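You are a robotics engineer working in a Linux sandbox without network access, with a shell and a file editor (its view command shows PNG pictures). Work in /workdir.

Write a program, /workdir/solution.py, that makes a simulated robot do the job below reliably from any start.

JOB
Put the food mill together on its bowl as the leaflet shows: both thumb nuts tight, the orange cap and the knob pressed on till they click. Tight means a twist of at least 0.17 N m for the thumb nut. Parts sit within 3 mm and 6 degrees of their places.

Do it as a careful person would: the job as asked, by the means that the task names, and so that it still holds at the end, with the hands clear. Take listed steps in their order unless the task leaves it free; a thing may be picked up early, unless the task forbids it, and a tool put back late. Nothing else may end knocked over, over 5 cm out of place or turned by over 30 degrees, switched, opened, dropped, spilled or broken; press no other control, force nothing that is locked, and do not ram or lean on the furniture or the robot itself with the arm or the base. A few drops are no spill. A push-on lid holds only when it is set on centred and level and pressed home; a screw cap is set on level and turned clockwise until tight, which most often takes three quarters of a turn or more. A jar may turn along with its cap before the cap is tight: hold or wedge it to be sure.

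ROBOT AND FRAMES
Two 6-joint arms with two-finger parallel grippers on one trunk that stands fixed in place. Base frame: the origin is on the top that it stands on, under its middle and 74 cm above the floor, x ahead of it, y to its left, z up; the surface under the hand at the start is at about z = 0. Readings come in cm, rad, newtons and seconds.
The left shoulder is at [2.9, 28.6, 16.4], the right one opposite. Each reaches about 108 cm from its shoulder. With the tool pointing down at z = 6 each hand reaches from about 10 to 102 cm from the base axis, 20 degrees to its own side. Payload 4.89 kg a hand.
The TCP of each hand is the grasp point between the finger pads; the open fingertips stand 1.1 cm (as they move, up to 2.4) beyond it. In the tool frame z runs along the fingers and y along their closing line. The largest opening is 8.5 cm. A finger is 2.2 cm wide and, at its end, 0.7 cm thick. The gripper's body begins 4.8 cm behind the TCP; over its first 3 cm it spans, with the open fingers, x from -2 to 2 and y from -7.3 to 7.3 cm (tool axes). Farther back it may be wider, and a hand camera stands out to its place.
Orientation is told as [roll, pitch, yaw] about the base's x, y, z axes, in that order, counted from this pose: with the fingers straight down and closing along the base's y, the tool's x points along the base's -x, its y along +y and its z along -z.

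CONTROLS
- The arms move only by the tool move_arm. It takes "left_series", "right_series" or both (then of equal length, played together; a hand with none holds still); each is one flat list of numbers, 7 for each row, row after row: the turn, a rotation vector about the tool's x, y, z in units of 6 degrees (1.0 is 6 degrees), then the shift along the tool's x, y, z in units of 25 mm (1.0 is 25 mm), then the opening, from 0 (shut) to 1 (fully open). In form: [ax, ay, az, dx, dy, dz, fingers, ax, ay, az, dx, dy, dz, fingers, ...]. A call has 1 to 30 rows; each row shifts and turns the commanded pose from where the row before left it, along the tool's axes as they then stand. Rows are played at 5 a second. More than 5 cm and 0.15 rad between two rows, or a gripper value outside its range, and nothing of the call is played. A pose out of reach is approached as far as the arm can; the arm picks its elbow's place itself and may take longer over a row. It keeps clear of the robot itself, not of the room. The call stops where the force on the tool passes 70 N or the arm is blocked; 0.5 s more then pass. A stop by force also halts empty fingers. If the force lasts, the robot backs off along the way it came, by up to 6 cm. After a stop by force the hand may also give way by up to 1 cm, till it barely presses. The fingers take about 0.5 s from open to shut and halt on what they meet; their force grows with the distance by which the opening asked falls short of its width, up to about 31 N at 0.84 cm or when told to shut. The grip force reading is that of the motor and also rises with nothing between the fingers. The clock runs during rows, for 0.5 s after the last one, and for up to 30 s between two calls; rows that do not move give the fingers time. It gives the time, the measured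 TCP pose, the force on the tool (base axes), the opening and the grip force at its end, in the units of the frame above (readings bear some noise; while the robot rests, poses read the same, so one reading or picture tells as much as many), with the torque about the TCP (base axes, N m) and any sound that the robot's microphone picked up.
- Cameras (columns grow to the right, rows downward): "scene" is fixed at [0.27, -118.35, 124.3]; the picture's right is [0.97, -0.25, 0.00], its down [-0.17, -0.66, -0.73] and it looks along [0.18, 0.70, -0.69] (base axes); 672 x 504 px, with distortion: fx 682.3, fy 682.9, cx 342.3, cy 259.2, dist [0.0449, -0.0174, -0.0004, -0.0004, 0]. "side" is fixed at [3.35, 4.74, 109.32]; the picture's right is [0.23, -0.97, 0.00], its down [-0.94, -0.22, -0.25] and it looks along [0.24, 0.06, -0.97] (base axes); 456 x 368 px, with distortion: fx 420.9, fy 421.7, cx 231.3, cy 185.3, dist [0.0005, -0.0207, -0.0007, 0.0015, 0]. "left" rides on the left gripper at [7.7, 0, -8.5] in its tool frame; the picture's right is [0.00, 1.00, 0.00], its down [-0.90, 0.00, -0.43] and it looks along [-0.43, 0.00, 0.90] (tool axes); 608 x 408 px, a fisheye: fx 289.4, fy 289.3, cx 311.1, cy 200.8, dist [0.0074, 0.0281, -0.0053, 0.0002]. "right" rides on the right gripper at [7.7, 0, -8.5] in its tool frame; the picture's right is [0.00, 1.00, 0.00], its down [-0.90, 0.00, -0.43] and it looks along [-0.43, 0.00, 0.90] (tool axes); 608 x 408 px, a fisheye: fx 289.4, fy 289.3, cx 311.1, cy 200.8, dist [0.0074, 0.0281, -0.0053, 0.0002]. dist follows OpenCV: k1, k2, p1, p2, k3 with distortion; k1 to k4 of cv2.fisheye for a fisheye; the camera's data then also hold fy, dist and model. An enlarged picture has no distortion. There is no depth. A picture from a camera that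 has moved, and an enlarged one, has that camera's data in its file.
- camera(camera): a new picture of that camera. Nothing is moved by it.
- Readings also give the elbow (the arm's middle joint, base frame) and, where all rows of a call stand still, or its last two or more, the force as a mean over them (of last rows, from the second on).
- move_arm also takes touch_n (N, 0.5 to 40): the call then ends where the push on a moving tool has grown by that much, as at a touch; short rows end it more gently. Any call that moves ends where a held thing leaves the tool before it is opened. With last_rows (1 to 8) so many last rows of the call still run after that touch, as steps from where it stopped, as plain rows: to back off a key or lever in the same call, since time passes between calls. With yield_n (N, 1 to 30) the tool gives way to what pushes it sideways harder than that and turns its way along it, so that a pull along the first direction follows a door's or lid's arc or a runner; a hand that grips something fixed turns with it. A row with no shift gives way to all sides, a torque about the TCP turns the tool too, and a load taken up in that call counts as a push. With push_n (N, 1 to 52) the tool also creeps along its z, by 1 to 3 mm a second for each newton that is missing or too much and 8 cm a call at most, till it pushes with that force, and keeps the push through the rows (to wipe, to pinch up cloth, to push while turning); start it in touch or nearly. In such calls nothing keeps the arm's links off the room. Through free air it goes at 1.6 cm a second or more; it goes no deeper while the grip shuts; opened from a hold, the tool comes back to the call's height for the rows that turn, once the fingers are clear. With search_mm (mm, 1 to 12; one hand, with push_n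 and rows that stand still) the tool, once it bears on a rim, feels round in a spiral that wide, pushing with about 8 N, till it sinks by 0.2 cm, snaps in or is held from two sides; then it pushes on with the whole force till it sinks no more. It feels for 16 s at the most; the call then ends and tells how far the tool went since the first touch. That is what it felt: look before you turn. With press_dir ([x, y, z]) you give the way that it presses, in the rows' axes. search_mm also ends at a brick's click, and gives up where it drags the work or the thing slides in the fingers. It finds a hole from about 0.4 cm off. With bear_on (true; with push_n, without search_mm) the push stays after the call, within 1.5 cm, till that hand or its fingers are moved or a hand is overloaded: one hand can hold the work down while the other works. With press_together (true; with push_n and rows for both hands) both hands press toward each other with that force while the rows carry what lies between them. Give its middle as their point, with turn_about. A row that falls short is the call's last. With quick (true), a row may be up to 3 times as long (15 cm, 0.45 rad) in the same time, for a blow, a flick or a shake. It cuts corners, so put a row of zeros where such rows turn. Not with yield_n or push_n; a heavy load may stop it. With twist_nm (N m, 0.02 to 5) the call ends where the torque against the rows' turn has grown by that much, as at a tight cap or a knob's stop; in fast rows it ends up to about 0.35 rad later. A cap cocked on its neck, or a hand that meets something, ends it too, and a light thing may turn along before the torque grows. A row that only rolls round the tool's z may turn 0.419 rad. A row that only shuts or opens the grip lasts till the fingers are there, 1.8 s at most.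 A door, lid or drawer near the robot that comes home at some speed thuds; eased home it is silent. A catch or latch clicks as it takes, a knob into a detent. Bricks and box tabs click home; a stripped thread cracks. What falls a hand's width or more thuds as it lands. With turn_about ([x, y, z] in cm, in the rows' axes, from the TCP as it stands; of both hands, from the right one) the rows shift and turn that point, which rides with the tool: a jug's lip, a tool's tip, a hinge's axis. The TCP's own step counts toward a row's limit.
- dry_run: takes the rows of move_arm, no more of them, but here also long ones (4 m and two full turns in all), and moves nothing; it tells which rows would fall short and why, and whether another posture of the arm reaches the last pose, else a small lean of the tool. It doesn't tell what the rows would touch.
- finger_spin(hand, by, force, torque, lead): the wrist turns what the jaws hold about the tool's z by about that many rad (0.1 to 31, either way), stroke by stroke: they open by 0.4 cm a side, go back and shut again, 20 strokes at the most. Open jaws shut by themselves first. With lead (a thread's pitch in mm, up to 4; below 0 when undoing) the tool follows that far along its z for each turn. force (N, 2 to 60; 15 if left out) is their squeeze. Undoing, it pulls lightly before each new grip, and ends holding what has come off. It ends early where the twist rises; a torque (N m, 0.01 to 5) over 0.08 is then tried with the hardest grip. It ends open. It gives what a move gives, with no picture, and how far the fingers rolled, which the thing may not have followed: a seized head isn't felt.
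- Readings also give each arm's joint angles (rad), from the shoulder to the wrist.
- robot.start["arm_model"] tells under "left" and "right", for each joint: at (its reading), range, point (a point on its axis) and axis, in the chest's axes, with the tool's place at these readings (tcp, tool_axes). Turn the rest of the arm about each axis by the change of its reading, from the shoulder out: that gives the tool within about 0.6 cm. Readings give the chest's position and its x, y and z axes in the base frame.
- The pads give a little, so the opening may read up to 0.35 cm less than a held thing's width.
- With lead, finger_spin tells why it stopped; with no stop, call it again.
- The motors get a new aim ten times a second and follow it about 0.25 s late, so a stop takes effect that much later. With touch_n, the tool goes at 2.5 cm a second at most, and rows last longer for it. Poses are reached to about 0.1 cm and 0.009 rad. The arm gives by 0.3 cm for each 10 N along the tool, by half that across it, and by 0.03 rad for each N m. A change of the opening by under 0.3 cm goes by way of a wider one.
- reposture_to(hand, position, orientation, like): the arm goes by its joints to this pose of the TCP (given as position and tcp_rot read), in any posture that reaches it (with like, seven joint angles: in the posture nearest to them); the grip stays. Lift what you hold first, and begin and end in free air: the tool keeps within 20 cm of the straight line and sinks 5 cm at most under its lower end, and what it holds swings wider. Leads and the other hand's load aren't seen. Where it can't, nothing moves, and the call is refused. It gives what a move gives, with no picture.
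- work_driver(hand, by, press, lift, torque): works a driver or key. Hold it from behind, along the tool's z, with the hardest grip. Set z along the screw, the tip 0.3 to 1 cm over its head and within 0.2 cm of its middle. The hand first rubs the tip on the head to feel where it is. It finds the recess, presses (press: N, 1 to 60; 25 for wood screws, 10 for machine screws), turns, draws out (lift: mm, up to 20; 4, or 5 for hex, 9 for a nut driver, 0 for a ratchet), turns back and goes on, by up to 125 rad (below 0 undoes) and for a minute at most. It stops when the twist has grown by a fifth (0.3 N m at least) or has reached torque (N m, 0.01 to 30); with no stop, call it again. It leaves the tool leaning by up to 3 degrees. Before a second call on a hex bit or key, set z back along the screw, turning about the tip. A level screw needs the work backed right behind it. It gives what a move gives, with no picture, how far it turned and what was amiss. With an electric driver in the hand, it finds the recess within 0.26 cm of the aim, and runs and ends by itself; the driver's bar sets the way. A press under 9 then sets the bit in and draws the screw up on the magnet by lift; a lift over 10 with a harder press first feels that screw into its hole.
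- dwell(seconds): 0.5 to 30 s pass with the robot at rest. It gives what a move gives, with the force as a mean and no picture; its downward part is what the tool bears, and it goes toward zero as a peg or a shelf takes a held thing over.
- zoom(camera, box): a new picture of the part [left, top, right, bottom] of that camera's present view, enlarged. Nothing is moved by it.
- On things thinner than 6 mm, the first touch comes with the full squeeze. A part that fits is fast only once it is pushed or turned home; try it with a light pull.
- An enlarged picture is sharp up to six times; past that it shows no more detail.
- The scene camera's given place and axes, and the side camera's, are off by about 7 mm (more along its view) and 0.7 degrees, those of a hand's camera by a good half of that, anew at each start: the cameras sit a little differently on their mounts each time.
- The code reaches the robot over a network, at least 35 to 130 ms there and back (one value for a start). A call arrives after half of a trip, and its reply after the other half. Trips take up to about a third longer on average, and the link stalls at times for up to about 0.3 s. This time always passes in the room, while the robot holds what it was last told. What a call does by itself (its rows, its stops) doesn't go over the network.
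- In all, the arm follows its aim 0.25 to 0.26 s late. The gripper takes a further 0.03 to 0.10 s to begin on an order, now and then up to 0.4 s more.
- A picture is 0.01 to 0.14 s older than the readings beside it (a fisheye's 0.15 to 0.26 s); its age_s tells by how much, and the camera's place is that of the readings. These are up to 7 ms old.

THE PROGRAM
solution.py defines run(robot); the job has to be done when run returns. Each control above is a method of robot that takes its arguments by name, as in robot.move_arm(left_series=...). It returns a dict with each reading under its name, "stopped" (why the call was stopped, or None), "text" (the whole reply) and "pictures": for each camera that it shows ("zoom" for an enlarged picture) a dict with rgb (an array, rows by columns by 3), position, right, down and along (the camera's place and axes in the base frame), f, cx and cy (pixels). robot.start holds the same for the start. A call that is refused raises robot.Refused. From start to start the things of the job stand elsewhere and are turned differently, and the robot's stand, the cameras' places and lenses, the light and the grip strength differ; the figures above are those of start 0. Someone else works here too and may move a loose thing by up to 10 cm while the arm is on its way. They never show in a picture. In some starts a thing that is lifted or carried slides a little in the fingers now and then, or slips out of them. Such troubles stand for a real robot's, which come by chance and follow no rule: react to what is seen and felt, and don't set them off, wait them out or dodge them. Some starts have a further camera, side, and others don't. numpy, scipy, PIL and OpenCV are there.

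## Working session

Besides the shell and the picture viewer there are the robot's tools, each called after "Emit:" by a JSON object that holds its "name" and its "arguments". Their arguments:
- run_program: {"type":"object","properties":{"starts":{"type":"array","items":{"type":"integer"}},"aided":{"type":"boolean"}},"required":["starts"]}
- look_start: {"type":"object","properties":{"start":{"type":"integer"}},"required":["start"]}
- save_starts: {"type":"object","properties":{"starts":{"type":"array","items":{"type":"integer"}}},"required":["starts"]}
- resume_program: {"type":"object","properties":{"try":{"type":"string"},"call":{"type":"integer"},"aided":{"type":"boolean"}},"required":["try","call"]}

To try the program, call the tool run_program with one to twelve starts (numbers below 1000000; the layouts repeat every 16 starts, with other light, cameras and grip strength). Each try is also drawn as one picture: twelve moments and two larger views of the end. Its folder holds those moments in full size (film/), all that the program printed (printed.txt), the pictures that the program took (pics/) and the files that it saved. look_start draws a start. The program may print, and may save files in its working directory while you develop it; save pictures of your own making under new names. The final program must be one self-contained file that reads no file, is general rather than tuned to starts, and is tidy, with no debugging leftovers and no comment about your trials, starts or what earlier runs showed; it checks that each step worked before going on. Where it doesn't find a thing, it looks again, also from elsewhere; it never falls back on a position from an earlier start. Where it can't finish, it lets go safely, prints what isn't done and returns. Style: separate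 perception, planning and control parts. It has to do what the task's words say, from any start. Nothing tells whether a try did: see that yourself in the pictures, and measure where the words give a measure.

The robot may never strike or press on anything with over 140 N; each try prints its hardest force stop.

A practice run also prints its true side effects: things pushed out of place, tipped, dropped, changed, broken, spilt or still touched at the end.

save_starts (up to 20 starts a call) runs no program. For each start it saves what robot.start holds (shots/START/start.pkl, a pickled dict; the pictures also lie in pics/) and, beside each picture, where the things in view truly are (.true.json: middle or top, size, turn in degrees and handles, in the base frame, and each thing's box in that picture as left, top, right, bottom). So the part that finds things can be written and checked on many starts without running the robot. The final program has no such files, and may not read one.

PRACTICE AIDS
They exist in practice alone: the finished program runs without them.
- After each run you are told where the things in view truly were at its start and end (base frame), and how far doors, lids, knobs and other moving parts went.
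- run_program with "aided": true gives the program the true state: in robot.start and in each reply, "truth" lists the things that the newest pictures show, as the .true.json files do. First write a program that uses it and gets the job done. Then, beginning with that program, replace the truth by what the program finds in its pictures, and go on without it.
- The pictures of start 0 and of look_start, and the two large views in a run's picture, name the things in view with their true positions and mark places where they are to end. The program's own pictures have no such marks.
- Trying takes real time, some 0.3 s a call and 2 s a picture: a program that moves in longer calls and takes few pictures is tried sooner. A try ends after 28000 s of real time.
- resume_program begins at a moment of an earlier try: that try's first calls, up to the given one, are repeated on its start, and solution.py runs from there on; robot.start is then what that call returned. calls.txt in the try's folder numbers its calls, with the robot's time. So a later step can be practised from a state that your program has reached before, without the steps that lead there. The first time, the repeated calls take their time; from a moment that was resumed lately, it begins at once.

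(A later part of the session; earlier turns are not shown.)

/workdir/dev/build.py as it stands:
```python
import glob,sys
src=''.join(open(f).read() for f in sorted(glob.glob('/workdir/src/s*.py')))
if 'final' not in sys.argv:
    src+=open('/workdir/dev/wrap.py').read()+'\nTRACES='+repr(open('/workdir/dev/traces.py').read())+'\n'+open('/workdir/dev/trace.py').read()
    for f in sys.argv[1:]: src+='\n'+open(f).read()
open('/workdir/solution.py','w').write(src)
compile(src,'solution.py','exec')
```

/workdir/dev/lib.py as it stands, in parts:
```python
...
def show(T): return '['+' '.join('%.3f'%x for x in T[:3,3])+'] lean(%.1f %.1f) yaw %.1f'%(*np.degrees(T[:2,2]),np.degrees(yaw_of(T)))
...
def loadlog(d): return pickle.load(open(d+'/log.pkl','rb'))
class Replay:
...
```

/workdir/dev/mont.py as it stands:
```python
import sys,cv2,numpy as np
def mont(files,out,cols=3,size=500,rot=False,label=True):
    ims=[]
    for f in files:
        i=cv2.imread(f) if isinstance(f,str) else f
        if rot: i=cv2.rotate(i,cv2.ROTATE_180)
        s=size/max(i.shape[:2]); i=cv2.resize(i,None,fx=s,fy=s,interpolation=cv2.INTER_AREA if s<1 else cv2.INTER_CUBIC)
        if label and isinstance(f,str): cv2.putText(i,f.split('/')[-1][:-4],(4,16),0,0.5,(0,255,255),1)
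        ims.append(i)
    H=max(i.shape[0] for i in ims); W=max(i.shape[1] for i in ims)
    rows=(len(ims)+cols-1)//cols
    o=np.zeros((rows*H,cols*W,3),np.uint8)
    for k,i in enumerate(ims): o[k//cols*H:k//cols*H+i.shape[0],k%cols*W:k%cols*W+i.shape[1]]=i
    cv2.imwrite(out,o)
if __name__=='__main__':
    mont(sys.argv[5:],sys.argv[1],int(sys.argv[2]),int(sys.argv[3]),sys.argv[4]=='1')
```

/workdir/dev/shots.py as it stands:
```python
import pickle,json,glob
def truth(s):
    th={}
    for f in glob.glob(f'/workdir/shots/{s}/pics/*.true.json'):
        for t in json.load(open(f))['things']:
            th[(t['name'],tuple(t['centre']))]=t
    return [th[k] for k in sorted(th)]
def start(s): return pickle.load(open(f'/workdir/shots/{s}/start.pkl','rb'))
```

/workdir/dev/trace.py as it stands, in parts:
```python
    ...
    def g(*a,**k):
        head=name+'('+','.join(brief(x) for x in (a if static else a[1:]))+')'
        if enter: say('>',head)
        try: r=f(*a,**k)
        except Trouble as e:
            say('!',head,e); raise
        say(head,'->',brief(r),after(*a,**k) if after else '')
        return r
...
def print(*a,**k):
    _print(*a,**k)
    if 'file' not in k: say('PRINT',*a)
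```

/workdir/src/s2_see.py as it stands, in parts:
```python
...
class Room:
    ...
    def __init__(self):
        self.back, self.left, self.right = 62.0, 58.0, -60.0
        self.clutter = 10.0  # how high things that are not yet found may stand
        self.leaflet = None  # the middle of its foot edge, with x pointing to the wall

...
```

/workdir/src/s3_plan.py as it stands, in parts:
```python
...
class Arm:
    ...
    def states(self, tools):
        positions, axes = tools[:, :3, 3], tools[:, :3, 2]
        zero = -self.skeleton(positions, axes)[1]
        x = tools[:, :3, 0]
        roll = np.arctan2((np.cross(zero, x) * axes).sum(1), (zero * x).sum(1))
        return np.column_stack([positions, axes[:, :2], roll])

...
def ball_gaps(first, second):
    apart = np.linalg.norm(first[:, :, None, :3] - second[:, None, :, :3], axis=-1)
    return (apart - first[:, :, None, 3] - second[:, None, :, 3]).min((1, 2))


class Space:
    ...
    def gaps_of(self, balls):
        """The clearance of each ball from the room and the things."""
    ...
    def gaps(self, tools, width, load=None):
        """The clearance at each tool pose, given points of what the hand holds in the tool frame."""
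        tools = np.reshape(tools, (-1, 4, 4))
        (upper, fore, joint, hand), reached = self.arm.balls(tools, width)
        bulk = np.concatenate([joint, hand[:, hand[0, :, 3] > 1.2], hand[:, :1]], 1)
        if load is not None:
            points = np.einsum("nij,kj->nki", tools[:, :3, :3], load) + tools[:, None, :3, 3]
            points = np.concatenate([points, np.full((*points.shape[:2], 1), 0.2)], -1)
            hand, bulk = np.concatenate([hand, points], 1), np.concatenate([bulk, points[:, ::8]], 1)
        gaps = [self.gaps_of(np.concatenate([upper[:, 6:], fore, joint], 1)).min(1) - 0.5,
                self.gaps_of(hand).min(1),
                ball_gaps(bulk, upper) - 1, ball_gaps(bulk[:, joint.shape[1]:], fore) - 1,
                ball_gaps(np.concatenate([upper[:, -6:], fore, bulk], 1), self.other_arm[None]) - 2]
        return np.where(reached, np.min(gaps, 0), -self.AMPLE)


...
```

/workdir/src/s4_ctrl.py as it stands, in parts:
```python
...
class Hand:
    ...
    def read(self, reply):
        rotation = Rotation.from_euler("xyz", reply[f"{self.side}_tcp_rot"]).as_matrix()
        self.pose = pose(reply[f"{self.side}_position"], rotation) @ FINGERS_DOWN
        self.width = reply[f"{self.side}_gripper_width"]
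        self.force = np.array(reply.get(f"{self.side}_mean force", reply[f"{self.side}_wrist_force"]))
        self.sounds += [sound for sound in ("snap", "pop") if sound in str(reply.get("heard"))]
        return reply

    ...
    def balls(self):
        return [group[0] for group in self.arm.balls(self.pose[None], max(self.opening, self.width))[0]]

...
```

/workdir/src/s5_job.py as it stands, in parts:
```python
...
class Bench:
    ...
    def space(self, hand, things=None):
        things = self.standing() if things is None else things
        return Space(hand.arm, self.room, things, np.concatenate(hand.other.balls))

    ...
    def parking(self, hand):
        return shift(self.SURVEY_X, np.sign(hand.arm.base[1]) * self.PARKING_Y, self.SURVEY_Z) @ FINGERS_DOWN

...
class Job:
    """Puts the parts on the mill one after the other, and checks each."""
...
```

```bash
cd /workdir && cat > dev/why.py <<'EOF'
def why(space,tool,width):
    (u,f,j,h),ok=space.arm.balls(tool[None],width); bulk=np.concatenate([j,h[:,h[0,:,3]>1.2]],1)
    allb=np.concatenate([u[:,6:],f,j],1); g=space.gaps_of(allb)[0]; gh=space.gaps_of(h)[0]
    return 'ok%d roll%.1f arm %.1f@%s hand %.2f@%s self %.1f %.1f other %.1f'%(ok[0],space.arm.states(tool[None])[0,5],g.min()-.5,allb[0,g.argmin()].round(),gh.min(),h[0,gh.argmin()].round(1),ball_gaps(bulk,u)[0]-1,ball_gaps(bulk[:,j.shape[1]:],f)[0]-1,ball_gaps(np.concatenate([u[:,-6:],f,bulk],1),space.other_arm[None])[0]-2)
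EOF
cat > dev/q.py <<'EOF'
exec(open('/workdir/dev/lib.py').read()); exec(open('/workdir/dev/why.py').read())
log=loadlog('runs/025_start0'); rb=Replay(log); job=Job(rb); b=job.bench
for n,k,r in log[1:]:
    for h in b.hands: h.read(r)
    print(n,[show(h.pose) for h in b.hands])
for h in b.hands:
    print(why(b.space(h),h.pose,8.5)); print(why(b.space(h),b.parking(h),8.5))
EOF
OMP_NUM_THREADS=1 python3 dev/q.py
```

```text
move_arm ['[26.910 19.560 31.410] lean(0.2 0.0) yaw 180.0', '[44.960 -15.280 29.080] lean(0.1 0.0) yaw 180.0']
move_arm ['[26.900 19.540 31.520] lean(0.0 -0.1) yaw -179.9', '[27.190 -15.360 28.870] lean(0.3 0.0) yaw 180.0']
move_arm ['[26.900 19.540 31.520] lean(0.0 0.0) yaw -179.9', '[27.260 -15.350 28.870] lean(0.1 -0.1) yaw -180.0']
move_arm ['[26.850 19.560 35.340] lean(0.0 0.0) yaw -179.9', '[27.260 -15.340 28.880] lean(0.1 -0.1) yaw -180.0']
ok1 roll-0.4 arm 0.4@[-14.  50.  53.   6.] hand 3.00@[27.6 24.2 34.6  0.4] self 22.3 11.8 other 18.2
ok1 roll0.4 arm 0.9@[12. 29. 16.  5.] hand 3.00@[27.8 41.6 29.3  0.4] self 14.3 8.3 other 34.7
ok1 roll0.5 arm 0.9@[ -1. -30.  16.   5.] hand 3.00@[ 28.1 -10.7  28.2   0.4] self 22.0 11.8 other 18.2
ok1 roll-0.4 arm 0.9@[ 12. -29.  16.   5.] hand 3.00@[ 27.8 -32.4  29.3   0.4] self 14.3 8.3 other 36.2
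```

```bash
cd /workdir && sed -i 's/np.concatenate(\[upper\[:, 6:\], fore, joint\], 1)/np.concatenate([upper[:, 9:], fore, joint], 1)/' src/s3_plan.py && sed -i 's/62.0, 58.0, -60.0/62.0, 62.0, -60.0/' src/s2_see.py && sed -i 's/u\[:,6:\]/u[:,9:]/' dev/why.py && python3 - <<'EOF'
exec(open('/workdir/dev/lib.py').read())
for s in range(16):
    t={x['name']:x for x in shots.truth(s)}
    print(s,t['crank tray']['centre'][:2],end='; ')
EOF
python3 dev/build.py; cat > dev/tr.sh <<'EOF'
# usage: tr.sh [run number prefix] [start] ; prints the trace
d=$(ls -d /workdir/runs/${1}*${2:+start$2} | tail -1); cut -c1-${W:-200} $d/trace.txt
EOF
```

```text
0 [38.0, -18.0]; 1 [38.0, -23.0]; 2 [38.0, -13.0]; 3 [38.0, -18.0]; 4 [38.0, -13.0]; 5 [38.0, -18.0]; 6 [38.0, -23.0]; 7 [38.0, -23.0]; 8 [33.0, -13.0]; 9 [28.0, -18.0]; 10 [38.0, -18.0]; 11 [33.0, -23.0]; 12 [37.6, -13.8]; 13 [33.0, -18.0]; 14 [38.0, -28.0]; 15 [38.0, -18.0]; 
```

Emit:
{"name": "run_program", "arguments": {"starts": [0], "aided": true}}

```text
start 0: the program ran to its end; ended at 1139 s after 526 calls; force stops 0; side effects: none; picture: runs/026_start0/film.png
truly, at the start (base frame, cm): puree bowl middle [27.5, 8.9, 3.5], turned 100.0 degrees; mill hopper middle [42.8, 44.4, 4.6], turned 131.0 degrees; sieve disc middle [35.6, 24.8, 1.7], turned -90.0 degrees; mill paddle middle [12.3, -10.9, 4.7], turned 161.0 degrees; spacer sleeve middle [25.8, -35.4, 1.8], turned -9.0 degrees; bridge bar middle [35.0, -18.0, 1.6], turned -90.0 degrees; mill crank middle [42.7, 1.8, 1.2], turned -59.0 degrees; thumb nut middle [50.6, -18.3, 0.8], turned 64.0 degrees; thumb nut middle [44.4, 12.8, 0.8], turned -160.0 degrees; shaft cap middle [30.6, -34.2, 0.8], turned 89.0 degrees; crank knob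 middle [26.9, -2.2, 1.7], turned 168.0 degrees; crank tray middle [38.0, -18.0, 1.2], turned -90.0 degrees; food mill leaflet middle [62.5, 7.4, 13.3], turned -91.0 degrees; hopper tray middle [39.6, 33.7, 0.6], turned -90.0 degrees
truly, at the end (base frame, cm): puree bowl middle [27.4, 8.9, 3.5], turned 99.0 degrees; mill hopper middle [28.6, 12.2, 9.4], turned 159.0 degrees; sieve disc middle [27.4, 9.0, 6.9], turned -126.0 degrees; mill paddle middle [28.4, 8.5, 10.6], turned 157.0 degrees; spacer sleeve middle [27.3, 9.0, 10.4], turned 58.0 degrees; bridge bar middle [27.3, 8.9, 12.5], turned 159.0 degrees; mill crank middle [25.2, 9.9, 14.1], turned 157.0 degrees; thumb nut middle [20.1, 11.7, 13.6], turned 93.0 degrees; thumb nut middle [34.5, 6.2, 13.6], turned 149.0 degrees; shaft cap middle [27.4, 8.9, 15.1], turned 156.0 degrees; crank knob middle [23.0, 10.8, 15.7], turned -138.0 degrees; hopper tray middle [39.6, 33.7, 0.6], turned -90.0 degrees; crank tray middle [38.0, -18.0, 1.2], turned -90.0 degrees; folded yellow baby t-shirt middle [27.0, -65.5, 3.0], turned -89.0 degrees; folded yellow baby t-shirt middle [27.8, -65.2, 1.0], turned -91.0 degrees
sieve disc: the sieve disc is no longer where it was
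The mill is assembled.
calls 527 pics 145 sim 1138.8 cpu 141
```

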